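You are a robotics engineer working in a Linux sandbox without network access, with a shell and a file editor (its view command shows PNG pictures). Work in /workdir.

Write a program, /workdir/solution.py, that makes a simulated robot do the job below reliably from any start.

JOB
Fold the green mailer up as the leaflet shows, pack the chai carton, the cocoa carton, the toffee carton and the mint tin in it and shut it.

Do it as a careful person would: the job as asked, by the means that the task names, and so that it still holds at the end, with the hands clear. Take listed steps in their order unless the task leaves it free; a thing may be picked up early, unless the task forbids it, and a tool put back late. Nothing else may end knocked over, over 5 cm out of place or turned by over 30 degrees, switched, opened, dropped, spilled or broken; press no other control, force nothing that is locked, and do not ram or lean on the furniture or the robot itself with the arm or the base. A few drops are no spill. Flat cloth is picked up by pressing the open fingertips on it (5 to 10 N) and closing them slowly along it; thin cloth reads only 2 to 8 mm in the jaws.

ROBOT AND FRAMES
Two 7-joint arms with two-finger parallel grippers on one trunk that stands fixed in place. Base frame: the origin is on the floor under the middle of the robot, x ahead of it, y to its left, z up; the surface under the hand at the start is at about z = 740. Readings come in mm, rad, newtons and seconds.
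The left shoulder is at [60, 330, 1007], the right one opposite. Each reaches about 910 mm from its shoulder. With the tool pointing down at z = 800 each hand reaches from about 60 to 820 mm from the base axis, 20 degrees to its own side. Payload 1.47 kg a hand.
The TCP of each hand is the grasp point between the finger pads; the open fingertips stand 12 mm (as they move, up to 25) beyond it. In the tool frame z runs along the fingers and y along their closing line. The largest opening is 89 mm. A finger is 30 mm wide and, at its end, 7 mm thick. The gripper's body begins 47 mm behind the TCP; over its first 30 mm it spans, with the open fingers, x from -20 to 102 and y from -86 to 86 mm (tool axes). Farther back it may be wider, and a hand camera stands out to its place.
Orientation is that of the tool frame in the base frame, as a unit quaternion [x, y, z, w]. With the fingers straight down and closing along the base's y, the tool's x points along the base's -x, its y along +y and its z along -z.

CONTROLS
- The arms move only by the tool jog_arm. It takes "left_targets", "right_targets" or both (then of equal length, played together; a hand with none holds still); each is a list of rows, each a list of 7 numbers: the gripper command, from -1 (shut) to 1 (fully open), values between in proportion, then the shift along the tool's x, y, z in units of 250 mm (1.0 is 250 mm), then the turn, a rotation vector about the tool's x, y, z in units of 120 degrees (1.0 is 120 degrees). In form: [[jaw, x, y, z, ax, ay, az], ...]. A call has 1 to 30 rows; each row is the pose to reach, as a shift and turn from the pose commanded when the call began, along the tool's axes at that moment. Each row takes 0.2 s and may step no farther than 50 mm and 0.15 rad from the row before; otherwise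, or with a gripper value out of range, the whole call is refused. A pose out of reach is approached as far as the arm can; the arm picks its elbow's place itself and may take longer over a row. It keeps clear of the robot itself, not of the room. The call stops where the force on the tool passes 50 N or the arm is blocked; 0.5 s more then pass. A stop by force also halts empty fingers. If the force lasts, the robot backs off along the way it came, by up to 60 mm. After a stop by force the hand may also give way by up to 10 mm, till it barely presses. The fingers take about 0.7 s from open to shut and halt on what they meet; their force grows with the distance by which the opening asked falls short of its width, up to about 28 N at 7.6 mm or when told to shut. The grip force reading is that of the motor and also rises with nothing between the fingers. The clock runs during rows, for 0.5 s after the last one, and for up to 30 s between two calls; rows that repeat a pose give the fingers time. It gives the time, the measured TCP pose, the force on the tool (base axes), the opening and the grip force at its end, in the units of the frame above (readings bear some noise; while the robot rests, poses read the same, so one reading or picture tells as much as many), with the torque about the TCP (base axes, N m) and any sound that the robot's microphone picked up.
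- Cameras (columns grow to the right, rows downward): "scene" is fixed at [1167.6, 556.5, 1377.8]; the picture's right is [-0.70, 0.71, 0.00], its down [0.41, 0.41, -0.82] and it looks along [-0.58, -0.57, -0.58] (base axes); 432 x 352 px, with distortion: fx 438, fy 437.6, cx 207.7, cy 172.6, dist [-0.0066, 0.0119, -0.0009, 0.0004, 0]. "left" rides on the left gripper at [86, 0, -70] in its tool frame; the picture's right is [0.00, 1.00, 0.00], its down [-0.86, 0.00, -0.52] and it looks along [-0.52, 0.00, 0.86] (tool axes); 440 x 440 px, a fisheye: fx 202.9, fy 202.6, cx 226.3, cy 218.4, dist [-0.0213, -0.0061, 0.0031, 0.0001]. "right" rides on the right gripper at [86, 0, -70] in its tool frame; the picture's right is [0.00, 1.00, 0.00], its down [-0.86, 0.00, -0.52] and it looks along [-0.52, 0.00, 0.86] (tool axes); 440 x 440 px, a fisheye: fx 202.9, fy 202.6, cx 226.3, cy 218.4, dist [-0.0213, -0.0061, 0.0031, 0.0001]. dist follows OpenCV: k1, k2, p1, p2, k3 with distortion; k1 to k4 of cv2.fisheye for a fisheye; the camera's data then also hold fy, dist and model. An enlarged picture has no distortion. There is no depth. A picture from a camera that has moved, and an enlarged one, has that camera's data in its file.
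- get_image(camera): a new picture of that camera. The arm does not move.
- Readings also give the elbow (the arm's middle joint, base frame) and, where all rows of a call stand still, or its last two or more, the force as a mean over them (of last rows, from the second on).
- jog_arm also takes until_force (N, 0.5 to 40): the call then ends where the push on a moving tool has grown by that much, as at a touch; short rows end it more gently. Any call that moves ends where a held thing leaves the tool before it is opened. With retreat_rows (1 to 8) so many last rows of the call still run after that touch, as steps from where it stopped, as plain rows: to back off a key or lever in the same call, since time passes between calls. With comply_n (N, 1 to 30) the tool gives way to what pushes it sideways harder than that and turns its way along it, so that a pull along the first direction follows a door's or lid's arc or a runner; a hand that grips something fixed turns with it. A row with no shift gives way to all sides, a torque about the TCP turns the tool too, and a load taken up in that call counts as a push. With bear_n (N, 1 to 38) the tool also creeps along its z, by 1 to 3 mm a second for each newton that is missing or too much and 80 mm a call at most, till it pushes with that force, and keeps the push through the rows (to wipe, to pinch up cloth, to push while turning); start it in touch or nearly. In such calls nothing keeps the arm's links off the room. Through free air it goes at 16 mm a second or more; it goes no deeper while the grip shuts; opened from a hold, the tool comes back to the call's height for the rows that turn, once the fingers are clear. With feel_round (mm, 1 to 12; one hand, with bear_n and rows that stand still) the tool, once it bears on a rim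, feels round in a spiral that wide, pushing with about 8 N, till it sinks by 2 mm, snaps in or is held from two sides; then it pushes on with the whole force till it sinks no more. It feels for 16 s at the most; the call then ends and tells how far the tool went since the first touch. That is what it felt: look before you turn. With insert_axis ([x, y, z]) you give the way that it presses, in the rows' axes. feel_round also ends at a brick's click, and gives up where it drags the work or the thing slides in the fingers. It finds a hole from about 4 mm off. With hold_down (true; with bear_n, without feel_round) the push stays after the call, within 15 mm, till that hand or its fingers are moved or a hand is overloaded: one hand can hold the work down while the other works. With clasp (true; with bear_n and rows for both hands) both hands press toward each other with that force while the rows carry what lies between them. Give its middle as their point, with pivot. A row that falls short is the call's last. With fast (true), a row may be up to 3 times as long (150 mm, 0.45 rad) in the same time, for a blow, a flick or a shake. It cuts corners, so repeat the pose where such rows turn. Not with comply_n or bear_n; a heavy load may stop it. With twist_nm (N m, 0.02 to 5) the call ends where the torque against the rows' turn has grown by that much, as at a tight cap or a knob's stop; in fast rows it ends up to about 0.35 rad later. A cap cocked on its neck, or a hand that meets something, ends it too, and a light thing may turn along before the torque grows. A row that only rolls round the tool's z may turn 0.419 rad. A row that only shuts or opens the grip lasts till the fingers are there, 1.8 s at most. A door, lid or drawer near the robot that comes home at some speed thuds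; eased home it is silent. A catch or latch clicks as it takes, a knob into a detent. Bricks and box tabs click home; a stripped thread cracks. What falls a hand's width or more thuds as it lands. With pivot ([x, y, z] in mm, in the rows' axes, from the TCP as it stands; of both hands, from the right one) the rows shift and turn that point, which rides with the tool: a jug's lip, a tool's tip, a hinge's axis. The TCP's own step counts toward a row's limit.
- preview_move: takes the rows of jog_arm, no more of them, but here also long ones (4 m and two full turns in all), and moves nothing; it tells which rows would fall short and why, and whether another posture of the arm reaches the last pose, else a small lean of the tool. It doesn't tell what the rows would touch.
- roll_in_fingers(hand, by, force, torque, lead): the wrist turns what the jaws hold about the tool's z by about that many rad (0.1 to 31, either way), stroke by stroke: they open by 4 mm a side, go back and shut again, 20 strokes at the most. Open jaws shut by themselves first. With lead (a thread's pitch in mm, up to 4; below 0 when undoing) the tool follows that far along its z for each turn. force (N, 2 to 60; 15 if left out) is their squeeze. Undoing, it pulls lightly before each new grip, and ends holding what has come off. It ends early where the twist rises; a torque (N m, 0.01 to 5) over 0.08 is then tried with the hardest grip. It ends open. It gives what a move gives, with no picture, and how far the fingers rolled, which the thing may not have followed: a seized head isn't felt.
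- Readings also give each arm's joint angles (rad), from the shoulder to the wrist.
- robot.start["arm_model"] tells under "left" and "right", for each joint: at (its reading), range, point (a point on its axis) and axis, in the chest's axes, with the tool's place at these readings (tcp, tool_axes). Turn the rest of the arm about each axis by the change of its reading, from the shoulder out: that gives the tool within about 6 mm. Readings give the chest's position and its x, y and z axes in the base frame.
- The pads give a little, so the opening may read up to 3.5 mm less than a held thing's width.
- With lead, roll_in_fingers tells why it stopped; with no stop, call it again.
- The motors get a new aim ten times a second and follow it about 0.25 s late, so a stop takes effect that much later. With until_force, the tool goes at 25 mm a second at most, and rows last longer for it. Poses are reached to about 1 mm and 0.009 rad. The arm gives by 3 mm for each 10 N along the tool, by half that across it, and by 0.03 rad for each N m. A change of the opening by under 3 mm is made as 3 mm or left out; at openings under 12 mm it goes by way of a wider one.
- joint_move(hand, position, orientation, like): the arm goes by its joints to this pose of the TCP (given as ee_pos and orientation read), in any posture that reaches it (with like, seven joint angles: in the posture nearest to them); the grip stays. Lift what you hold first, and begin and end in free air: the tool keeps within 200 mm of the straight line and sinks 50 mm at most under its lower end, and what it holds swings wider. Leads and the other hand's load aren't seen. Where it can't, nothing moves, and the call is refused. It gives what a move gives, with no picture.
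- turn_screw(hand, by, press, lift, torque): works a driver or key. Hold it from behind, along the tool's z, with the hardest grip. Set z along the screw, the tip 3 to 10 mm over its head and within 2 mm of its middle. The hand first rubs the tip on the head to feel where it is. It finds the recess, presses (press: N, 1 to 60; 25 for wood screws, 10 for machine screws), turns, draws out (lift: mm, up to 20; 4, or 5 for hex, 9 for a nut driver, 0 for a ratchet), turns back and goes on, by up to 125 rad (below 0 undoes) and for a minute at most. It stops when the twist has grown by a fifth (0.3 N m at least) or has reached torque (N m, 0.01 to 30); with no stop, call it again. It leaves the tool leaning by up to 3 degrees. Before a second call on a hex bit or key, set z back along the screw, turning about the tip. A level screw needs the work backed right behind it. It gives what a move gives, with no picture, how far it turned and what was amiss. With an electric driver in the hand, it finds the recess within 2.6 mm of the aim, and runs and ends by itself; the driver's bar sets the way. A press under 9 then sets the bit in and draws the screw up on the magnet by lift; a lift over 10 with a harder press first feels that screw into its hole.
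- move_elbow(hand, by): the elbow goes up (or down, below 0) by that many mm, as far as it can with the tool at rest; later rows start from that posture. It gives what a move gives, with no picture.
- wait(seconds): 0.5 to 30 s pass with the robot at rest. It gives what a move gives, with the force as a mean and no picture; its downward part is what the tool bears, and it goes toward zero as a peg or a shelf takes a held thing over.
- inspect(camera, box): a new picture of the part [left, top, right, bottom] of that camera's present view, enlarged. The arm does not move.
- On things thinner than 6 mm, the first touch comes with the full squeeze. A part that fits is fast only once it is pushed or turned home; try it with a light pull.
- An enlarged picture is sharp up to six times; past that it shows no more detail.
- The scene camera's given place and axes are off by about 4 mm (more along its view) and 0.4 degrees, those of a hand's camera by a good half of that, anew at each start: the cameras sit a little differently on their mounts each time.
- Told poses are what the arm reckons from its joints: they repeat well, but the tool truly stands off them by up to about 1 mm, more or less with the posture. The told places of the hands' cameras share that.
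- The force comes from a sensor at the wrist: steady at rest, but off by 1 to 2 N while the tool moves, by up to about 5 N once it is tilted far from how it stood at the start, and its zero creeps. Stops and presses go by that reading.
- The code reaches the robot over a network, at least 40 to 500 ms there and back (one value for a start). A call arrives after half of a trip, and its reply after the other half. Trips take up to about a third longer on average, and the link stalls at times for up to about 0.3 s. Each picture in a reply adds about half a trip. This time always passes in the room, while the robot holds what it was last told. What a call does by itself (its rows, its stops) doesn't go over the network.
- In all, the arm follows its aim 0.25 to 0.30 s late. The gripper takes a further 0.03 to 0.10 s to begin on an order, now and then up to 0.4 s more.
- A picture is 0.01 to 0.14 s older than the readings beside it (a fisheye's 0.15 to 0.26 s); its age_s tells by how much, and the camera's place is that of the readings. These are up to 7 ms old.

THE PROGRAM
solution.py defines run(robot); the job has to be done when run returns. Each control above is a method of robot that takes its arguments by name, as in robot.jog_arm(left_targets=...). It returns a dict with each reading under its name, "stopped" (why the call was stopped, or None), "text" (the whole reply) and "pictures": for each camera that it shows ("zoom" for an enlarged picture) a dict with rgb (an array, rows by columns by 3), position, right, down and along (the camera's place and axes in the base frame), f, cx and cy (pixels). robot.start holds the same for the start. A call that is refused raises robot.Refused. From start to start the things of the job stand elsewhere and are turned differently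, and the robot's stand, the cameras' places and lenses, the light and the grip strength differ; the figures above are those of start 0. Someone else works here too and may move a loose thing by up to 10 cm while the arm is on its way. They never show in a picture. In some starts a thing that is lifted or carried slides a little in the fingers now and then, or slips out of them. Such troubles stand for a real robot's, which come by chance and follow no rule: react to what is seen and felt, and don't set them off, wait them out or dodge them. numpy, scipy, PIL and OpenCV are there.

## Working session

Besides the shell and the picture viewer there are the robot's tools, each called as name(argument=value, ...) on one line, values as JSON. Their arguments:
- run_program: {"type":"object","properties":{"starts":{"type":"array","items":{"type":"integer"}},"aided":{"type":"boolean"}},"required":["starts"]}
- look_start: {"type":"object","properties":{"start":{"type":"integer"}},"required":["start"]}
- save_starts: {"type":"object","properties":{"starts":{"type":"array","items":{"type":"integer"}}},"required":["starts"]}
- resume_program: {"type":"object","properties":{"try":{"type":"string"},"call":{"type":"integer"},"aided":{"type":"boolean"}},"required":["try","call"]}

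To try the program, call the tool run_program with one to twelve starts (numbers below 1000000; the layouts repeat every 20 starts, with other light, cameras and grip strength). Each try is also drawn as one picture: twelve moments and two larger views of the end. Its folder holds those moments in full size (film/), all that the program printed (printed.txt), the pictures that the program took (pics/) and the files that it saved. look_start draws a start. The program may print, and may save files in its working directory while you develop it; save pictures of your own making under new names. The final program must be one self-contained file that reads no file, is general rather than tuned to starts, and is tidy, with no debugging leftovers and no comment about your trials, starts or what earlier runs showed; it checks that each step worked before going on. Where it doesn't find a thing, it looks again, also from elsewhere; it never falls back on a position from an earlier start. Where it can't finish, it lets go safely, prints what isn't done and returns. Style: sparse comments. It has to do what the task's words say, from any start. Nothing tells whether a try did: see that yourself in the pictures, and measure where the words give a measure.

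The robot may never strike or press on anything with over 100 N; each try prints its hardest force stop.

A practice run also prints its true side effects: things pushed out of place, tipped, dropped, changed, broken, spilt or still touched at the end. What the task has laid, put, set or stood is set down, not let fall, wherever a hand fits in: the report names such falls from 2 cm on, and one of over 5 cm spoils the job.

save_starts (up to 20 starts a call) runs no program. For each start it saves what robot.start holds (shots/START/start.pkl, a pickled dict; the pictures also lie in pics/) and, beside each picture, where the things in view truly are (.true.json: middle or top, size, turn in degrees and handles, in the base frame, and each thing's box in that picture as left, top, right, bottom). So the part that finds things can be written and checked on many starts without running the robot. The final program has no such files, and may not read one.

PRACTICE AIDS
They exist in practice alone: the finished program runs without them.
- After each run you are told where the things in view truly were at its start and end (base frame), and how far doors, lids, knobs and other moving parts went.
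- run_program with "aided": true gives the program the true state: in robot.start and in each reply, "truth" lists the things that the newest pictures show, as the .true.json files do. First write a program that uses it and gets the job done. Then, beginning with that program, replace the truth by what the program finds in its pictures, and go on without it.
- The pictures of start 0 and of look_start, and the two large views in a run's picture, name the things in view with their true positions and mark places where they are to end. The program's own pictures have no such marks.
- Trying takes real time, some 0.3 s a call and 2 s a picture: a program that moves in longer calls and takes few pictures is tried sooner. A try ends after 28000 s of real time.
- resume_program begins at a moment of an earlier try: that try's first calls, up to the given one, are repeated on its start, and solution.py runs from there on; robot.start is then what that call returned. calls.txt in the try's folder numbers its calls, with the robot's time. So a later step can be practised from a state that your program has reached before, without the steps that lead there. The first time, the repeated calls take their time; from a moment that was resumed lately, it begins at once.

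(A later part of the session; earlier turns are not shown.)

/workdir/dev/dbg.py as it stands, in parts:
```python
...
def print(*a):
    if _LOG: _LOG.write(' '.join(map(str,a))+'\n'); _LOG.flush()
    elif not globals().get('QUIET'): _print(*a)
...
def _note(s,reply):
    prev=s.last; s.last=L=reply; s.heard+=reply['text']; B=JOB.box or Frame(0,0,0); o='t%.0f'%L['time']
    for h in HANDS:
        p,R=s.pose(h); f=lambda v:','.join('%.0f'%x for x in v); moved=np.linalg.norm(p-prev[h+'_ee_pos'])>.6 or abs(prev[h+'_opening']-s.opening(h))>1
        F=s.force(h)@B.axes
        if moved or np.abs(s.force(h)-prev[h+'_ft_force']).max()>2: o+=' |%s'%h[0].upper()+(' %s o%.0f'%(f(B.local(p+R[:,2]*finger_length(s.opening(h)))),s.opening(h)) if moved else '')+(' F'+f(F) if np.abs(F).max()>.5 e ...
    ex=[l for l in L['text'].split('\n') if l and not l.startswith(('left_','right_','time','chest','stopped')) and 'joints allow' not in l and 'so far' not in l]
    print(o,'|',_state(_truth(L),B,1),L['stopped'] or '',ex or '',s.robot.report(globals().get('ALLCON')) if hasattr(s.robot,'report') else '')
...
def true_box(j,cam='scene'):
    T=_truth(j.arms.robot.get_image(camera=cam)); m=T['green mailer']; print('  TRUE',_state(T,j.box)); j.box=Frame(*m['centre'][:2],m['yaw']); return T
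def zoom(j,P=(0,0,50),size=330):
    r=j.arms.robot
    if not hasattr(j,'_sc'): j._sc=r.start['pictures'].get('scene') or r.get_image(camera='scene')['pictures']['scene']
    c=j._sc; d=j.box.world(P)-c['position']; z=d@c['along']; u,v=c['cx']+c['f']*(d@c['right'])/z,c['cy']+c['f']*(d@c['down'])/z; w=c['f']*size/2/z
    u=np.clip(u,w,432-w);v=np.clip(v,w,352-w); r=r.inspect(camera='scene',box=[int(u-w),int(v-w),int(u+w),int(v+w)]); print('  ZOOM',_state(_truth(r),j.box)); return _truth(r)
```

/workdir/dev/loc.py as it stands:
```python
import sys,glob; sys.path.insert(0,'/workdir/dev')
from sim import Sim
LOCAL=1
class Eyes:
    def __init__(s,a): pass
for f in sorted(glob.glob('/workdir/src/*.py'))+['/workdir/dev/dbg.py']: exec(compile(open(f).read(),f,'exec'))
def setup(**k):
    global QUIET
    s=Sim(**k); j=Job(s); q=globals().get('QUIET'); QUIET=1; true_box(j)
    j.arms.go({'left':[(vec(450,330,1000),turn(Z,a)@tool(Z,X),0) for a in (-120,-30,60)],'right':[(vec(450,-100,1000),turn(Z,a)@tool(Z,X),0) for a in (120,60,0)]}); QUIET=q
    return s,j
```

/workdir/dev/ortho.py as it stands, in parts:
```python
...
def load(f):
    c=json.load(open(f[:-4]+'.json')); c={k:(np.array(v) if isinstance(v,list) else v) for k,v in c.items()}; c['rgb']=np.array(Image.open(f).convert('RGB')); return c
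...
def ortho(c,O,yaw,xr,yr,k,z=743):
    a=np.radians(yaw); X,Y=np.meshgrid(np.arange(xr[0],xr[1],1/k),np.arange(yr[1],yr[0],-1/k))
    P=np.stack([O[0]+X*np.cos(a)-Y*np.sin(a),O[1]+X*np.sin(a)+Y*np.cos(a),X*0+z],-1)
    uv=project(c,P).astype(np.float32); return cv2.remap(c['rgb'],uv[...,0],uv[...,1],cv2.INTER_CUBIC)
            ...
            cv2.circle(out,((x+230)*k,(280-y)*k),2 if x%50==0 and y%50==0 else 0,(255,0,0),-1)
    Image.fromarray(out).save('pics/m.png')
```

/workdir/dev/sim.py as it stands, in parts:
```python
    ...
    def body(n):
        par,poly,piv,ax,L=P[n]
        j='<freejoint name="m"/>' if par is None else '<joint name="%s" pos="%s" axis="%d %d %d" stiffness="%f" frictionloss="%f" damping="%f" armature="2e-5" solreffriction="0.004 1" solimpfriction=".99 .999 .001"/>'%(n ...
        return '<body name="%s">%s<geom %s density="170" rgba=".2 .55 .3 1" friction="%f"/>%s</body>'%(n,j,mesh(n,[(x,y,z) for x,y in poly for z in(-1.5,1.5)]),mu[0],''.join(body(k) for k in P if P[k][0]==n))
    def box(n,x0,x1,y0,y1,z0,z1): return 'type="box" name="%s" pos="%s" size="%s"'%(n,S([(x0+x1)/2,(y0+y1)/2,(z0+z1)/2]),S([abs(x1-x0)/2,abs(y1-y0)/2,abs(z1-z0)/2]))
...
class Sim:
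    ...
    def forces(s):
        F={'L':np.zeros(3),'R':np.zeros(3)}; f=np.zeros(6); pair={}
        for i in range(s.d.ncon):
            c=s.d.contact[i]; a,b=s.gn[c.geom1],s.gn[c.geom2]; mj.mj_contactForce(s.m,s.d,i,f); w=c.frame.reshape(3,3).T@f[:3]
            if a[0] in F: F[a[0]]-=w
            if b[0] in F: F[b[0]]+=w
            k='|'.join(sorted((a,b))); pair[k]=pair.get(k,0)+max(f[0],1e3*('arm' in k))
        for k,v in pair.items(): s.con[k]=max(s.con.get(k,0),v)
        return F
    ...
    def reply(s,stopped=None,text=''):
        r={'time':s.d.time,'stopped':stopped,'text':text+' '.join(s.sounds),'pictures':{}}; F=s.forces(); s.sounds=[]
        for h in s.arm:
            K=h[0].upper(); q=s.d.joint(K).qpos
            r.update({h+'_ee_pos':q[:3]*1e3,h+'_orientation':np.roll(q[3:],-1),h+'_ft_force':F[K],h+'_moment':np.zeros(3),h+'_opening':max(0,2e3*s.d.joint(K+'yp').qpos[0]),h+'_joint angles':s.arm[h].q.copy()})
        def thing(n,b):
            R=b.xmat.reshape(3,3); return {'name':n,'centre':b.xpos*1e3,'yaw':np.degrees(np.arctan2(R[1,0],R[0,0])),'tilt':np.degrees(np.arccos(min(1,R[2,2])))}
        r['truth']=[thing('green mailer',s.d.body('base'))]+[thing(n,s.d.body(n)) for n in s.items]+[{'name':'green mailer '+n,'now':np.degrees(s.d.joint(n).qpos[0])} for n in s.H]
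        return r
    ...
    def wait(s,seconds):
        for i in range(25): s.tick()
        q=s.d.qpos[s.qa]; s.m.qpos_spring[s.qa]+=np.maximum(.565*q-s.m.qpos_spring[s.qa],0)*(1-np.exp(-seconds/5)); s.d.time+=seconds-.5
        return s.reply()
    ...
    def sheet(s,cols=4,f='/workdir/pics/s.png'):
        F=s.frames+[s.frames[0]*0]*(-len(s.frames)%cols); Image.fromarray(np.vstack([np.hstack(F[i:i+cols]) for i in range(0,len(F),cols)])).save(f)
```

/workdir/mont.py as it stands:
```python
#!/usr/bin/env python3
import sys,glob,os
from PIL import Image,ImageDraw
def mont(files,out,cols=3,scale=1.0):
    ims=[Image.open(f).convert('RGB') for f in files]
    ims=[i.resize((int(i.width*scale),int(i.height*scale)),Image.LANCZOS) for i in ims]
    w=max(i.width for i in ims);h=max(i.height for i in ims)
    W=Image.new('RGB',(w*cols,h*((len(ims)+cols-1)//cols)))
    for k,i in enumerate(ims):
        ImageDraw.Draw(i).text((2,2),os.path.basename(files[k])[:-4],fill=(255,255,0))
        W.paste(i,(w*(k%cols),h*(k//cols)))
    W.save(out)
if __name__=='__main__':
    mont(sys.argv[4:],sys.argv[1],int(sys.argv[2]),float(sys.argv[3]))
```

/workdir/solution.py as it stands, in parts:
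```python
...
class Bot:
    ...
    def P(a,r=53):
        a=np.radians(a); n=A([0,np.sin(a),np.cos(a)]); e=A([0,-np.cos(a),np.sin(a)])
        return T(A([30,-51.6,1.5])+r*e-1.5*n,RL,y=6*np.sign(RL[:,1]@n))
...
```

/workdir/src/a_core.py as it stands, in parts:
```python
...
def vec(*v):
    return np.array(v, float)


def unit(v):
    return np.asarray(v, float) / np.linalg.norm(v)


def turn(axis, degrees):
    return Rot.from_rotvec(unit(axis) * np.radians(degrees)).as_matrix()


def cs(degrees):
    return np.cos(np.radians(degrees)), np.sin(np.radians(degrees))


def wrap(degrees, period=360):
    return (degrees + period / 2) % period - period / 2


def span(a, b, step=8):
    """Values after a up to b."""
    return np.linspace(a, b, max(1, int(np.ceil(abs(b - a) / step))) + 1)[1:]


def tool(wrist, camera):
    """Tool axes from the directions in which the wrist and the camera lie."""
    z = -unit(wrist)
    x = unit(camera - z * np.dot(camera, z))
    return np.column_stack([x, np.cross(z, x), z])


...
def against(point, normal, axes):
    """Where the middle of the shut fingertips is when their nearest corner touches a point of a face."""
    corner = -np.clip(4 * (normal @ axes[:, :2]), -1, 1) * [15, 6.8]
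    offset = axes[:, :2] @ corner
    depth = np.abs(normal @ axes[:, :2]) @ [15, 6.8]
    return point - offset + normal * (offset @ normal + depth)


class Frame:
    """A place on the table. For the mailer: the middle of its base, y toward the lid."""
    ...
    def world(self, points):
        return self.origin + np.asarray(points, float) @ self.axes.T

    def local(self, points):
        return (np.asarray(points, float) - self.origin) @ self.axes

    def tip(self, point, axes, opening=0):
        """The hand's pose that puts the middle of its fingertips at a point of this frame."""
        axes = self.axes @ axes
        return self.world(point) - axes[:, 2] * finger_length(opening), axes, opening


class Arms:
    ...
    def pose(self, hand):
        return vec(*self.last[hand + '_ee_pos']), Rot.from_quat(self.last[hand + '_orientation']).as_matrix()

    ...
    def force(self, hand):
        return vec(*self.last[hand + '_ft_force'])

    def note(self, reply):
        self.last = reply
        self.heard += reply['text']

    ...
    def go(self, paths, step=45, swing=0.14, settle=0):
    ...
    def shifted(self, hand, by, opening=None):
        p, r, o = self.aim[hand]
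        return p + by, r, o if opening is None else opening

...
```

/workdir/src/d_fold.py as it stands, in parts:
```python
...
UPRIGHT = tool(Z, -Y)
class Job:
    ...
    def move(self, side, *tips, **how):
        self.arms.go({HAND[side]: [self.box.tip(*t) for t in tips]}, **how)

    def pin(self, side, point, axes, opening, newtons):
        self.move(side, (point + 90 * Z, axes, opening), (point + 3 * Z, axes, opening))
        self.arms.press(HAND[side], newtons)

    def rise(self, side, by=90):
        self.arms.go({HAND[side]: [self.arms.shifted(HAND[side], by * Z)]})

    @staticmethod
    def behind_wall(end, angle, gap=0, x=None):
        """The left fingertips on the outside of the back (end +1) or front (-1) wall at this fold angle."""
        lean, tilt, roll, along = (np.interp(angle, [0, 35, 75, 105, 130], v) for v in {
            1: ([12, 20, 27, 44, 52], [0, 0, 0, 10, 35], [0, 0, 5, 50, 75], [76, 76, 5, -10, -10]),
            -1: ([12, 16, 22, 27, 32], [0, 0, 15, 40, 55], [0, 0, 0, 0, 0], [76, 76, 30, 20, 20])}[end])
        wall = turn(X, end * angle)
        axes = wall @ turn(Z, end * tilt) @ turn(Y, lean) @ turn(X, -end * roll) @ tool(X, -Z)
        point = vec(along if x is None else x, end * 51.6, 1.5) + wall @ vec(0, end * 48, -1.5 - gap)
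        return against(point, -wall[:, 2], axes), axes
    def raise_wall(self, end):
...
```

```bash
cd /workdir && cp src/d_fold.py dev/old_push_walls.py && python3 - <<'E'
s=open('src/d_fold.py').read()
i=s.index('    @staticmethod\n    def behind_wall')
s=s[:i]+'''    def raise_wall(self, end, goal):
        """Pinch the overhanging end of the back (end +1) or front (-1) wall, overfold it and leave the blank at goal."""
        start = self.box
        along = turn(Z, 33 * end) @ X

        def at(angle, place, opening=0, back=0, outward=0, lift=0):
            wall = turn(X, end * angle)
            point = vec(0, 51.6 * end, 1.5 + lift) + wall @ (vec(73, (31 + outward) * end, 0) + back * along)
            return place.tip(point, wall @ tool(along, -end * Y), opening)

        clear = dict(back=66, outward=-8) if end > 0 else dict(back=36, outward=26)
        inboard = Frame(*start.world(-25 * X)[:2], start.yaw)
        self.arms.go({'left': [start.tip(vec(150, 110 * end, 150), tool(vec(1, .2 * end, .8), vec(0, -end, -1)), 24),
                               at(0, start, 24, lift=50, **clear), at(0, start, 24, **clear), at(0, start, 24, 10)]})
        self.arms.go({'left': [at(0, start, 24), at(0, start)]}, step=10, settle=3)
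        zero = self.arms.torque('left')
        self.arms.go({'left': [at(a, start.toward(inboard, (a - 50) / 50), lift=min(a / 20, 3)) for a in span(0, 130)]})
        for angle in span(130, 146, 2):
            self.arms.go({'left': [at(angle, inboard, lift=2)]})
            if np.linalg.norm(self.arms.torque('left') - zero) > .55:
                break
        self.arms.wait(10)
        self.arms.go({'left': [*[at(a, inboard, lift=3) for a in span(angle, 82)], at(82, goal, lift=3), at(82, goal)]})
        self.box = goal
        self.arms.go({'left': [at(82, goal, 24)]}, settle=2)
        self.arms.go({'left': [at(82, goal, 24, 80), at(82, goal, 24, 110, lift=60)]})

    @staticmethod
    def on_front_wall(side, opening=0, back=0, lift=0):
        wrist = unit(vec(.7 * side, 0, 1))
        return vec(42 * side, -51.6, 33 + lift) + back * wrist, tool(wrist, side * X), opening

    def hold(self, side):
        at = self.on_front_wall
        ahead = -4 * Y
        self.move(side, *[(p + ahead, r, o) for p, r, o in (at(side, 40, 70, 70), at(side, 40, 60), at(side, 40))])
        self.move(side, at(side), settle=3)

    def let_go(self, side):
        at = self.on_front_wall
        self.move(side, at(side, 36), settle=2)
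        self.move(side, at(side, 36, 60), at(side, 36, 120, 60))

    def fold_ear(self, side, end, stand):
        wall = turn(X, end * stand)

        def at(angle, gap=0, up=0):
            c, s = cs(angle)
            out, back = (np.interp(angle, [0, 90, 150], v) for v in ([1, .85, .2], [0, 0, -.27 if end > 0 else .1]))
            axes = tool(vec(side * out, back, 1), -Y)
            normal = wall @ vec(side * s, 0, -c)
            point = vec(85 * side, 51.6 * end, 1.5) + wall @ vec(side * 39 * c, end * 14, 39 * s)
            return against(point + (1.5 + gap) * normal, normal, axes) + up * Z, axes

        self.move(side, at(-8, 10, 90), at(-8, 10), *map(at, span(-8, 160)))
        self.arms.wait(6)
        self.move(side, *map(at, span(160, 80)), at(80, 10), at(80, 40, 90))

    def roll_side(self, side):
        def at(x, z, lean, opening=0):
            """By the place of the inner finger's tip."""
            c, s = cs(lean)
            half = opening / 2 + 3.4
            return vec(side * (x + half * c), 0, z - half * s), tool(vec(side * s, 0, c), -Y), opening

        self.move(-side, self.on_front_wall(-side, lift=55), step=20)
        self.move(side, at(250, 130, 45), at(250, 14, 45), at(197, 14, 45))
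        self.move(-side, self.on_front_wall(-side), step=15)
        path = []
        for angle in span(7, 100, 6):
            c, s = cs(angle)
            radius = np.interp(angle, [7, 50, 100], [110, 106, 100])
            path.append(at(88.2 + radius * c, 1.5 + radius * s, 45))
        path += [at(52, 86, 40, 30), at(43, 68, 30, 52), at(45, 50, 15, 44), at(55, 33, 3, 32), at(68, 25, 0, 18.5)]
        self.move(side, *path, step=8)
        self.move(side, at(78.5, 24, 0, 6), settle=3)
        self.move(side, at(66.5, 24, 0, 30), settle=2)
        self.move(side, at(66.5, 100, 0, 30))
'''
open('src/d_fold.py','w').write(s)
s=open('src/a_core.py').read()
s=s.replace('''    def tip(self, point''','''    def toward(self, other, part):
        part = np.clip(part, 0, 1)
        return Frame(*(self.origin + part * (other.origin - self.origin))[:2], self.yaw + part * wrap(other.yaw - self.yaw))

    def tip(self, point''').replace('''    def note(self''','''    def torque(self, hand):
        return vec(*self.last[hand + '_moment'])

    def note(self''')
open('src/a_core.py','w').write(s)
s=open('dev/sim.py').read()
s=s.replace("f=np.zeros(6); pair={}","f=np.zeros(6); pair={}; s.M={k:np.zeros(3) for k in F}").replace("F[a[0]]-=w","F[a[0]]-=w; s.M[a[0]]-=np.cross(c.pos-s.d.body(a[0]).xpos,w)").replace("F[b[0]]+=w","F[b[0]]+=w; s.M[b[0]]+=np.cross(c.pos-s.d.body(b[0]).xpos,w)").replace("h+'_moment':np.zeros(3)","h+'_moment':s.M[K]")
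open('dev/sim.py','w').write(s)
s=open('dev/dbg.py').read()
s=s.replace("if np.abs(F).max()>.5 else '')","if np.abs(F).max()>.5 else '')+(' T'+f(100*s.torque(h)@B.axes) if np.abs(s.torque(h)).max()>.15 else '')")
open('dev/dbg.py','w').write(s)
E
cat > /tmp/t.py <<'E'
exec(open('/workdir/dev/loc.py').read())
E=int(sys.argv[1])
s,j=setup(c=(490,E-48),edge=E)
s.every=20; s.view=[(-35,25,480,(20,0,70))]
try:
    j.raise_wall(1,Frame(430,E-48,90)); true_box(j); j.raise_wall(-1,Frame(470,E-110,90))
except Failed as e: print(e)
s.sheet(5)
E
python3 /tmp/t.py 280;python3 /tmp/t.py 110 | grep -E "REACH|arm"
```

```text
t11 |L 81,88,2 o24 |    
t13 |L 73,82,2 o3 | M -7,-0,2 88 t0    Lcam|riw:0 Lpadn|bw:16 Lpadn|rbe:15 Lpadp|bw:18 Lpadp|rbe:14
t17 |L 48,32,28 o3 F-0,0,2 | M -30,0,4 91 t1 bw=129 row=-5   Lcam|riw:0
t18 |L 48,31,27 o3 F-0,1,2 | bw=132   
t18 |L 48,30,26 o3 F-0,-1,2 T-21,1,1 |    
t19 |L 48,29,25 o3 F-0,1,3 T-16,2,-3 | bw=135   
t20 |L 48,29,25 o3 F0,1,3 T-20,2,-1 | lbe=-4   Lbody|riw:0
t20 |L 48,28,24 o3 F0,2,4 T-24,3,0 | bw=139 lbe=-7 row=-7   Lbody|riw:0
t21 |L 48,27,23 o3 F-0,1,5 T-30,8,-5 | lbe=-10   Lbody|riw:0
t21 |L 48,27,23 o3 F0,2,6 T-35,9,-4 | bw=143 lbe=-13 row=-11   
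t22 |L 48,26,22 o3 F-0,-3,8 T-60,13,3 | lbe=-18   
t32 | lbe=-21 lid=2   
t34 |L 73,116,33 o3 F-1,-0,6 T-5,31,0 | M -6,60,4 90 t3 bw=82 lbe=-4 row=-6   
t36 |L 73,56,32 o24 | M -7,-0,2 90 t0    
t37 |L 165,64,152 o24 |    
  TRUE M -7,-0,2 90 t0 bw=81 lbe=-4 lid=2 row=-5
t41 |L 81,-88,2 o24 | M -194,-109,2 106 t0 bw=77 low=3 rlw=4 row=0  ['left hand REACH [-0.5  1.6  0.7  0.4  0.3  2.3  2.5] '] 
t43 |L 73,-83,2 o0 |    
t46 |L 48,-32,28 o0 |    
t47 |L 48,-31,27 o0 |    
t48 |L 48,-30,26 o0 |    
t48 |L 48,-29,25 o0 |    
t49 |L 48,-29,24 o0 |    
t49 |L 48,-28,23 o0 |    
t50 |L 48,-27,23 o0 | lbe=-2   
t51 |L 48,-27,22 o0 |    
t51 |L 48,-26,21 o0 |    
t61 |    
t64 |L 18,-96,32 o0 |    
t65 |L 73,-56,32 o24 |    
t66 |L 165,-64,152 o24 |    
t41 |L 81,-88,2 o24 |   ['left hand REACH [ 2.7 -1.6 -1.5  0.6  2.5 -1.7 -0.4] '] 
t43 |L 73,-83,2 o3 | M -7,2,2 90 t0   ['left hand REACH [ 3.1 -1.6 -0.2  0.3  1.6 -1.7 -0.6] '] Lcam|riw:0 Lpadn|fw:15 Lpadn|rfe:14 Lpadp|fw:15 Lpadp|rfe:14
t47 |L 48,-32,28 o3 F1,1,2 T20,-7,-9 | M -31,-1,3 89 t1 fw=129 lbe=-2  ['left hand REACH [ 2.8 -2.   0.   0.6  1.6 -1.7  0.1] '] Lcam|riw:0
```

```bash
cd /workdir && python3 - <<'E'
s=open('src/d_fold.py').read()
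i=s.index('    def raise_wall(');k=s.index('    @staticmethod\n    def on_front_wall')
s=s[:i]+'''    def raise_wall(self, end, inboard, goal):
        """Pinch the overhanging end of the back (end +1) or front (-1) wall, overfold it and leave the blank at goal."""
        start = self.box
        along = turn(Z, 33 if end > 0 else -42) @ X

        def at(angle, place, opening=0, back=0, outward=0, lift=0, roll=0):
            wall = turn(X, end * angle)
            point = vec(0, 51.6 * end, 1.5 + lift) + wall @ (vec(73, (31 + outward) * end, 0) + back * along)
            return place.tip(point, wall @ turn(along, roll) @ tool(along, -end * Y), opening)

        roll = -12 * end
        clear = dict(back=66, outward=-8, roll=roll) if end > 0 else dict(back=50, outward=10, roll=roll)
        self.arms.go({'left': [start.tip(vec(165, 110 * end, 150), tool(vec(1, .2 * end, .8), vec(0, -end, -1)), 24),
                               at(0, start, 24, lift=50, **clear), at(0, start, 24, **clear), at(0, start, 24, 10, roll=roll)]})
        self.arms.go({'left': [at(0, start, 24, roll=roll), at(0, start, 10, roll=roll), at(0, start)]}, step=10, settle=3)
        zero = self.arms.torque('left')
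        self.arms.go({'left': [at(a, start.toward(inboard, (a - 50) / 70), lift=min(a / 20, 3)) for a in span(0, 130, 6)]})
        for angle in span(130, 146, 2):
            self.arms.go({'left': [at(angle, inboard, lift=2)]})
            if np.linalg.norm(self.arms.torque('left') - zero) > .55:
                break
        self.arms.wait(10)
        self.arms.go({'left': [*[at(a, inboard, lift=3) for a in span(angle, 82)],
                               *[at(82, inboard.toward(goal, u), lift=3) for u in span(0, 1, .2)], at(82, goal, lift=1)]})
        self.box = goal
        self.arms.go({'left': [at(82, goal, 24, lift=1)]}, settle=2)
        self.arms.go({'left': [at(82, goal, 24, 80), at(82, goal, 24, 115, lift=60)]})

'''+s[k:]
open('src/d_fold.py','w').write(s)
s=open('dev/dbg.py').read()
s=s.replace("    ex=[l for","    if globals().get('JOINTS'): o+=' q'+' '.join(','.join('%.1f'%v for v in L[h+'_joint angles']) for h in HANDS if np.linalg.norm(s.pose(h)[0]-prev[h+'_ee_pos'])>20)\n    ex=[l for")
open('dev/dbg.py','w').write(s)
E
cat > /tmp/t.py <<'E'
exec(open('/workdir/dev/loc.py').read())
E=int(sys.argv[1]); JOINTS=1
s,j=setup(c=(490,E-48),edge=E)
s.every=20; s.view=[(-35,25,480,(20,0,70))]
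try:
    j.raise_wall(1,Frame(470,E-72,90),Frame(450,E-72,115)); true_box(j); j.raise_wall(-1,Frame(480,E-72,90),Frame(470,E-100,90))
except Failed as e: print(e)
s.sheet(5)
E
python3 /tmp/t.py 280 | grep -E "q.?[0-9]|TRUE";python3 /tmp/t.py 110 | grep -E "q.?[0-9]|TRUE"
```

```text
t12 |L 81,88,2 o24 q-0.3,0.9,-0.5,2.4,1.5,1.9,-1.9 |    
t18 |L 49,52,28 o3 F-0,0,2 q0.0,0.7,-0.4,1.9,0.9,1.7,1.0 | M -24,20,3 90 t1 bw=128   
t36 |L 18,122,33 o3 F-0,0,2 q-0.1,0.0,-0.3,2.9,1.6,1.0,0.1 | M -24,40,2 115 t0 bw=81 lbe=-4 riw=-3 row=-3 rwt=-4   Lcam|riw:3
t39 |L 169,65,154 o24 q-0.5,-0.6,-0.4,2.9,0.8,1.2,0.7 |    
  TRUE M -0,0,2 115 t0 bw=81 lbe=-3 riw=-3 row=-3 rwt=-3
t43 |L 80,-89,2 o24 q-0.4,1.2,-0.1,1.3,0.9,2.0,2.2 |    
t50 |L 40,-87,28 o3 F-1,-1,2 q-0.4,0.4,0.1,2.4,1.5,1.0,-0.4 | M -13,-27,3 90 t2 bw=82 fw=128 lbe=-2 rwt=-2   
t68 |L 9,-88,33 o3 F1,1,0 q-0.2,0.5,0.0,2.0,0.9,1.1,0.8 | M -36,-6,5 90 t2 fw=82 lfe=-4 low=-2 rbe=-4 row=-1   
t70 |L 158,-67,168 o24 q-0.3,0.4,-0.0,1.8,0.7,1.5,1.0 |    
t12 |L 81,88,2 o24 q1.7,-1.4,-2.3,2.6,1.4,0.6,-2.1 |    
t18 |L 49,52,28 o3 F1,0,2 q2.4,-1.8,-1.7,1.5,2.5,-1.2,-0.7 | M -24,20,3 90 t1 bw=128   Lcam|riw:0
t36 |L 18,122,33 o3 F-0,0,2 q2.1,-0.5,-1.8,2.8,2.5,0.5,-0.5 | M -24,40,2 115 t0 bw=81 lbe=-4 riw=-3 row=-3 rwt=-4   Lcam|riw:3
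t39 |L 169,65,154 o24 q1.2,-1.2,-1.0,2.9,2.4,-0.3,-0.3 |    
  TRUE M -0,0,2 115 t0 bw=81 lbe=-3 riw=-3 row=-3 rwt=-3
t43 |L 80,-89,2 o24 q2.8,-2.0,-0.7,0.5,2.0,-1.7,0.0 |   ['left hand REACH [ 2.9 -2.  -0.3  0.4  1.8 -1.7  0.1] '] 
t50 |L 40,-87,28 o3 F-0,-1,2 q2.0,-1.6,-1.7,2.5,0.9,-0.5,-0.2 | M -13,-27,3 90 t2 bw=82 fw=128 lbe=-2 rwt=-2  ['left hand REACH [ 2.7 -2.  -1.4  0.7  2.6 -1.6 -0.3] '] 
t68 |L 9,-88,33 o3 q2.4,-0.8,-2.2,2.1,0.4,0.6,1.4 | M -36,-6,5 90 t2 fw=82 lfe=-4 low=-2 rbe=-4 row=-1   Lbody|rbe:0
t70 |L 158,-67,168 o24 q2.0,-0.7,-1.8,2.1,0.3,0.9,1.6 |    
```

```bash
cd /workdir && cat > /tmp/o.py <<'E'
import sys; sys.path.insert(0,'dev')
from ortho import *
T=[]
for i in range(20):
    c=load(f'shots/{i}/pics/000_scene.png'); k=.36
    o=ortho(c,[0,0],-90,(-450,450),(150,1050),k,740)
    for y in range(-400,401,100):
        for x in range(200,1001,100): cv2.circle(o,(int((450-y)*k),int((1050-x)*k)),2 if y==0 or x==500 else 1,(255,0,0),-1)
    cv2.putText(o,str(i),(2,14),0,.5,(255,255,0),2); T.append(o)
Image.fromarray(np.vstack([np.hstack(T[i:i+5]) for i in range(0,20,5)])).save('pics/m.png')
E
python3 /tmp/o.py
```

```text
(no output)
```

View /workdir/pics/m.png

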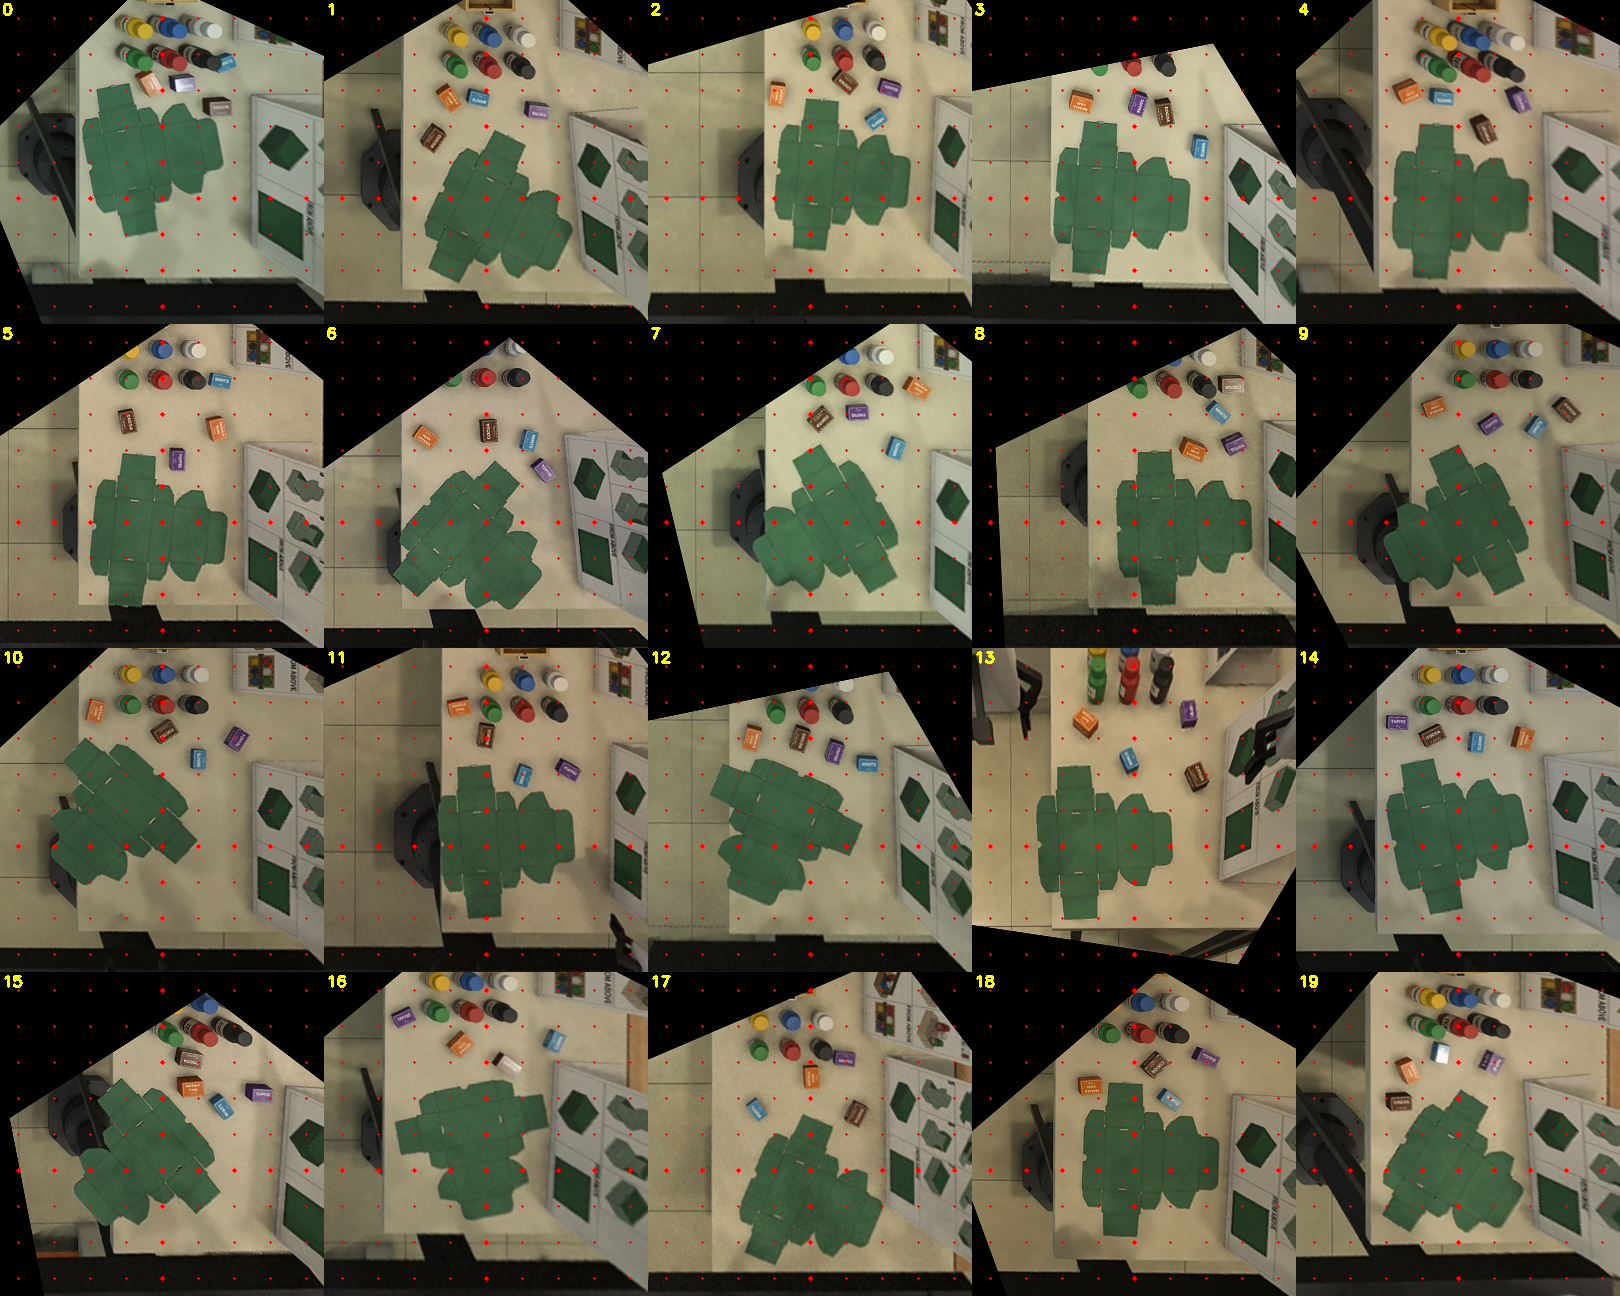

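```bash
cd /workdir && cat > mk.sh <<'E'
#!/bin/bash
# mk.sh experiment.py : sources + debug hooks + experiment -> solution.py
cd /workdir; cat src/*.py dev/dbg.py $1 > solution.py; python3 -m py_compile solution.py
E
cat >> src/d_fold.py <<'E'

    def drag(self, goal):
        start, spot = self.box, vec(-30, 0, 3)
        self.pin(1, spot, UPRIGHT, 89, 10)
        depth = self.arms.aim['left'][0][2] - start.tip(spot, UPRIGHT, 89)[0][2]
        self.arms.go({'left': [start.toward(goal, u).tip(spot + depth * Z, UPRIGHT, 89) for u in span(0, 1, .04)]}, step=15)
        self.box = goal
        self.rise(1)
E
cat >> dev/dbg.py <<'E'
EDGES=dict(zip([598,497,559,502,506,476,487,521,488,508,629,519,610,500,535,565,623,447,543,504],[228,230,125,228,220,230,235,122,127,132,232,125,225,230,226,135,282,272,220,240]))
if 'Eyes' not in globals():
    class Eyes:
        def __init__(s,a): pass
E
cat > dev/e5.py <<'E'
JOINTS=1
def run(robot):
    j=Job(robot); T=true_box(j); E=EDGES[int(T['green mailer']['centre'][0])]
    try:
        j.arms.go({'left':[(vec(450,200,1000),turn(Z,a)@tool(Z,X),89) for a in (-120,-60,0)],'right':[(vec(400,-230,1090),turn(Z,a)@tool(Z,X),0) for a in (120,60,0)]})
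        for i in range(2):
            true_box(j); j.drag(Frame(490,E-48,90))
        true_box(j); zoom(j)
        j.raise_wall(1,Frame(470,E-72,90),Frame(450,E-72,115)); true_box(j); zoom(j); j.raise_wall(-1,Frame(480,E-72,90),Frame(470,E-100,90))
    except Failed as e: print('FAILED',e)
    true_box(j); zoom(j)
E
./mk.sh dev/e5.py
```

```text
(no output)
```

run_program(starts=[2], aided=true)

```text
start 2: the program crashed; ended at 6 s after 2 calls; force stops 0; side effects: none; picture: runs/012_start2/film.png
truly, at the start (base frame, mm): green mailer middle [559.0, -13.0, 741.0], turned 175.0 degrees; chai carton middle [789.0, 96.0, 751.0], turned 172.0 degrees; green mailer inside top [558.0, -17.0, 743.0], turned 175.0 degrees; cocoa carton middle [823.0, -92.0, 750.0], turned 50.0 degrees; toffee carton middle [806.0, -215.0, 750.0], turned -107.0 degrees; mint tin middle [719.0, -179.0, 749.0], turned 124.0 degrees; green mailer right front ear middle [459.0, 75.0, 741.0], turned to -0.0 degrees (shut 90.0, open 0.0); green mailer right outer wall middle [442.0, -3.0, 741.0], turned to -0.0 degrees (shut 90.0, open 0.0); green mailer right wall top middle [409.0, 0.0, 741.0], turned to -0.0 degrees (shut 90.0, open 0.0); green mailer front wall middle [566.0, 67.0, 741.0], turned to 0.0 degrees (shut 90.0, open 0.0); green mailer right inner wall middle [378.0, 3.0, 741.0], turned to -0.0 degrees (shut 90.0, open 0.0); green mailer right back ear middle [445.0, -83.0, 741.0], turned to 0.0 degrees (shut 90.0, open 0.0); green mailer right lid wing middle [447.0, -164.0, 741.0], turned to 0.0 degrees (shut 90.0, open 0.0); green mailer back wall middle [552.0, -94.0, 741.0], turned to -0.0 degrees (shut 90.0, open 0.0); green mailer left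 front ear middle [673.0, 56.0, 741.0], turned to -0.0 degrees (shut 90.0, open 0.0); green mailer lid middle [545.0, -172.0, 741.0], turned to -0.0 degrees (shut 90.0, open 0.0)
truly, at the end (base frame, mm): green mailer middle [559.0, -13.0, 741.0], turned 175.0 degrees; chai carton middle [789.0, 96.0, 751.0], turned 172.0 degrees; green mailer inside top [558.0, -17.0, 743.0], turned 175.0 degrees; cocoa carton middle [823.0, -92.0, 750.0], turned 50.0 degrees; toffee carton middle [806.0, -215.0, 750.0], turned -107.0 degrees; mint tin middle [719.0, -179.0, 749.0], turned 124.0 degrees; green mailer right front ear middle [459.0, 75.0, 741.0], turned to -0.0 degrees (shut 90.0, open 0.0); green mailer front wall middle [566.0, 67.0, 741.0], turned to 0.0 degrees (shut 90.0, open 0.0); green mailer right outer wall middle [442.0, -3.0, 741.0], turned to -0.0 degrees (shut 90.0, open 0.0); green mailer right wall top middle [409.0, 0.0, 741.0], turned to -0.0 degrees (shut 90.0, open 0.0); green mailer right inner wall middle [378.0, 3.0, 741.0], turned to -0.0 degrees (shut 90.0, open 0.0); green mailer right lid wing middle [447.0, -164.0, 741.0], turned to 0.0 degrees (shut 90.0, open 0.0); green mailer left front ear middle [673.0, 56.0, 741.0], turned to -0.0 degrees (shut 90.0, open 0.0); leaflet middle [565.0, -434.0, 873.0], turned 178.0 degrees; green mailer tuck flap middle [538.0, -247.0, 741.0], turned to -0.0 degrees (shut 90.0, open 0.0); green mailer right back ear middle [445.0, -83.0, 741.0], turned to 0.0 degrees (shut 90.0, open 0.0)
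truly, parts that move: green mailer right front ear turns from 90 (shut) to 0 (open) degrees: -0 at the start, -0 to -0 on the way, -0 at the end; green mailer right outer wall turns from 90 (shut) to 0 (open) degrees: -0 at the start, -0 to -0 on the way, -0 at the end; green mailer right wall top turns from 90 (shut) to 0 (open) degrees: -0 at the start, -0 to -0 on the way, -0 at the end; green mailer front wall turns from 90 (shut) to 0 (open) degrees: 0 at the start, 0 to 0 on the way, 0 at the end; green mailer right inner wall turns from 90 (shut) to 0 (open) degrees: -0 at the start, -0 to -0 on the way, -0 at the end; green mailer right back ear turns from 90 (shut) to 0 (open) degrees: 0 at the start, 0 to 0 on the way, 0 at the end; green mailer right lid wing turns from 90 (shut) to 0 (open) degrees: 0 at the start, 0 to 0 on the way, 0 at the end; green mailer back wall turns from 90 (shut) to 0 (open) degrees: -0 at the start, -0 to -0 on the way, -0 at the end
Traceback (most recent call last):
  File "solution.py", line 315, in run
    j.arms.go({'left':[(vec(450,200,1000),turn(Z,a)@tool(Z,X),89) for a in (-120,-60,0)],'right':[(vec(400,-230,1090),turn(Z,a)@tool(Z,X),0) for a in (120,60,0)]})
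    ~~~~~~~~~^^^^^^^^^^^^^^^^^^^^^^^^^^^^^^^^^^^^^^^^^^^^^^^^^^^^^^^^^^^^^^^^^^^^^^^^^^^^^^^^^^^^^^^^^^^^^^^^^^^^^^^^^^^^^^^^^^^^^^^^^^^^^^^^^^^^^^^^^^^^^^^^^^^^^^
  File "solution.py", line 139, in go
    self.note(self.robot.jog_arm(**{h + '_targets': self.rows(h, p) for h, p in part.items()}))
    ~~~~~~~~~^^^^^^^^^^^^^^^^^^^^^^^^^^^^^^^^^^^^^^^^^^^^^^^^^^^^^^^^^^^^^^^^^^^^^^^^^^^^^^^^^^
  File "solution.py", line 294, in _note
    print(o,'|',_state(_truth(L),B,1),L['stopped'] or '',ex or '',s.robot.report(globals().get('ALLCON')) if hasattr(s.robot,'report') else '')
                                                                  ~~~~~~~~~~~~~~^^^^^^^^^^^^^^^^^^^^^^^^^
TypeError: Robot.__getattr__.<locals>.call() takes 0 positional arguments but 1 was given
```

```bash
cd /workdir && sed -i "s/if hasattr(s.robot,'report') else/if not _LOG else/" dev/dbg.py && ./mk.sh dev/e5.py
```

```text
(no output)
```

run_program(starts=[2], aided=true)

```text
start 2: the program ran to its end; ended at 38 s after 23 calls; force stops 0; side effects: none; picture: runs/013_start2/film.png
truly, at the start (base frame, mm): green mailer middle [559.0, -13.0, 741.0], turned 175.0 degrees; chai carton middle [789.0, 96.0, 751.0], turned 172.0 degrees; green mailer inside top [558.0, -17.0, 743.0], turned 175.0 degrees; cocoa carton middle [823.0, -92.0, 750.0], turned 50.0 degrees; toffee carton middle [806.0, -215.0, 750.0], turned -107.0 degrees; mint tin middle [719.0, -179.0, 749.0], turned 124.0 degrees; green mailer right front ear middle [459.0, 75.0, 741.0], turned to -0.0 degrees (shut 90.0, open 0.0); green mailer right outer wall middle [442.0, -3.0, 741.0], turned to -0.0 degrees (shut 90.0, open 0.0); green mailer right wall top middle [409.0, 0.0, 741.0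], turned to -0.0 degrees (shut 90.0, open 0.0); green mailer front wall middle [566.0, 67.0, 741.0], turned to 0.0 degrees (shut 90.0, open 0.0); green mailer right inner wall middle [378.0, 3.0, 741.0], turned to -0.0 degrees (shut 90.0, open 0.0); green mailer right back ear middle [445.0, -83.0, 741.0], turned to 0.0 degrees (shut 90.0, open 0.0); green mailer right lid wing middle [447.0, -164.0, 741.0], turned to 0.0 degrees (shut 90.0, open 0.0); green mailer back wall middle [552.0, -94.0, 741.0], turned to -0.0 degrees (shut 90.0, open 0.0); green mailer left front ear middle [673.0, 56.0, 741.0], turned to -0.0 degrees (shut 90.0, open 0.0); green mailer lid middle [545.0, -172.0, 741.0], turned to -0.0 degrees (shut 90.0, open 0.0)
truly, at the end (base frame, mm): green mailer middle [471.0, 48.0, 742.0], turned 142.0 degrees; chai carton middle [789.0, 96.0, 751.0], turned 172.0 degrees; green mailer inside top [468.0, 44.0, 743.0], turned 142.0 degrees; cocoa carton middle [823.0, -92.0, 750.0], turned 50.0 degrees; toffee carton middle [806.0, -215.0, 750.0], turned -107.0 degrees; mint tin middle [719.0, -179.0, 749.0], turned 124.0 degrees; green mailer right back ear middle [337.0, 52.0, 742.0], turned to 0.3 degrees (shut 90.0, open 0.0); green mailer right lid wing middle [295.0, -18.0, 742.0], turned to 0.2 degrees (shut 90.0, open 0.0); green mailer right wall top middle [353.0, 140.0, 742.0], turned to 0.0 degrees (shut 90.0, open 0.0); green mailer right inner wall middle [328.0, 159.0, 742.0], turned to 0.0 degrees (shut 90.0, open 0.0); green mailer right outer wall middle [378.0, 120.0, 742.0], turned to 0.0 degrees (shut 90.0, open 0.0); green mailer lid middle [372.0, -78.0, 742.0], turned to -0.0 degrees (shut 90.0, open 0.0); green mailer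 back wall middle [421.0, -16.0, 741.0], turned to 0.0 degrees (shut 90.0, open 0.0); green mailer tuck flap middle [326.0, -137.0, 742.0], turned to -0.0 degrees (shut 90.0, open 0.0); green mailer right front ear middle [435.0, 176.0, 742.0], turned to 0.0 degrees (shut 90.0, open 0.0); green mailer front wall middle [520.0, 111.0, 742.0], turned to 0.1 degrees (shut 90.0, open 0.0)
truly, parts that move: green mailer right front ear turns from 90 (shut) to 0 (open) degrees: -0 at the start, -0 to -0 on the way, 0 at the end; green mailer right outer wall turns from 90 (shut) to 0 (open) degrees: -0 at the start, -0 to -0 on the way, 0 at the end; green mailer right wall top turns from 90 (shut) to 0 (open) degrees: -0 at the start, -0 to -0 on the way, 0 at the end; green mailer front wall turns from 90 (shut) to 0 (open) degrees: 0 at the start, 0 to 0.1 on the way, 0.1 at the end; green mailer right inner wall turns from 90 (shut) to 0 (open) degrees: -0 at the start, -0 to -0 on the way, 0 at the end; green mailer right back ear turns from 90 (shut) to 0 (open) degrees: 0 at the start, 0 to 0.3 on the way, 0.3 at the end; green mailer right lid wing turns from 90 (shut) to 0 (open) degrees: 0 at the start, 0 to 0.2 on the way, 0.2 at the end; green mailer back wall turns from 90 (shut) to 0 (open) degrees: -0 at the start, -0 to -0 on the way, 0 at the end
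```

```bash
cd /workdir && cat > lg.sh <<'E'
#!/bin/bash
# last run: log + montage of its zooms
cd /workdir; d=$(ls -d runs/* | tail -1); echo $d; cat $d/log.txt; python3 mont.py pics/m.png ${1:-4} ${2:-1} $d/pics/*zoom.png
E
chmod +x lg.sh; ./lg.sh
```

```text
runs/013_start2
  TRUE M 559,-13,741 175 t0 
t6 |L 127,-203,248 o89 |R 139,230,325 o0 q0.2,-0.2,0.1,2.2,0.0,1.2,0.3 0.6,-0.4,-0.3,2.1,-0.1,1.5,0.4 | M 0,0,1 175 t0    
  TRUE M 0,0,1 175 t0 
t9 |L -29,-0,5 o89 q0.5,0.8,0.1,1.5,-0.1,0.8,2.1 |    
t10 |L -30,1,3 o89 F-0,0,1 q |    
t11 |L F1,-0,3 q |    
t12 |L -31,1,3 o89 F2,-1,7 q |    
t12 q |    
t18 |L 71,-52,3 o90 F-2,1,7 T9,-2,16 q0.2,0.5,0.4,2.0,-0.3,0.6,0.8 | M 75,-31,1 154 t0    
t19 |L -30,0,88 o89 q0.2,0.3,0.5,2.0,-0.2,0.8,0.7 | M -52,3,2 154 t0    
  TRUE M -52,3,2 154 t0 
t22 |L -30,0,6 o89 q0.4,0.6,0.2,1.9,-0.2,0.7,1.9 |    
t23 |L -30,1,3 o89 q |    
t24 |L -31,1,3 o89 F2,-0,6 q |    
t25 q |    
t26 q |    
t31 |L 4,-20,3 o90 F-1,-0,7 q0.1,0.5,0.5,2.0,-0.4,0.6,0.9 | M 24,-13,1 142 t0    
t33 |L -30,1,88 o89 q0.1,0.4,0.6,2.0,-0.3,0.8,0.8 | M -29,19,2 142 t0    
  TRUE M -29,19,2 142 t0 
  ZOOM M 0,0,2 142 t0 
t38 |L 138,109,77 o24 F1,0,-0 q-0.3,-1.4,2.2,2.4,2.7,-0.4,1.0 |   ["left hand out of reach, approached as far as the arm can: row 21 (row 21: the arm would meet the robot's body; short by 18.0 mm and 0.14 rad)"] 
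FAILED a pose was out of reach
  TRUE M 0,0,2 142 t0 
  ZOOM M 0,0,2 142 t0 
```

```bash
cd /workdir
cat > dev/e6.py <<'E'
def run(robot):
    global print
    j=Job(robot); T=true_box(j); a=j.arms; P=print; print=lambda *a:0
    a.go({'left':[(vec(450,200,1000),turn(Z,a)@tool(Z,X),89) for a in (-120,-60,0)],'right':[(vec(400,-230,1090),turn(Z,a)@tool(Z,X),0) for a in (120,60,0)]})
    def test(name,R,o,n,d,step):
        true_box(j); B=j.box; ys=[(x,s*y,0) for x in(-15,15) for s in(1,-1) for y in(o/2,o/2+6.8)]; low=min(ys,key=lambda c:(R@c)[2]); 
        j.pin(1,vec(0,0,3-(R@low)[2]),R,o,n); f=a.force('left')
        a.go({'left':[a.shifted('left',B.axes@d)]},step=step); f2=a.force('left'); j.rise(1,20); true_box(j)
        P(name,n,step,d,'->',B.local(j.box.origin).round(),j.box.yaw-B.yaw,(f@B.axes).round(1),(f2@B.axes).round(1))
    A,Bk=vec(50,0,0),vec(-50,0,0)
    test('open',UPRIGHT,89,8,A,3); test('open',UPRIGHT,89,3,Bk,10); test('open',UPRIGHT,89,20,A,10); test('shut',UPRIGHT,0,6,Bk,10)
    test('padedge',turn(Y,-40)@UPRIGHT,40,6,A,10); test('padedge',turn(Y,-40)@UPRIGHT,40,6,Bk,10)
    test('narrow',turn(X,25)@UPRIGHT,80,6,A,10); test('narrow',turn(X,25)@UPRIGHT,0,6,Bk,10)
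E
./mk.sh dev/e6.py
```

```text
(no output)
```

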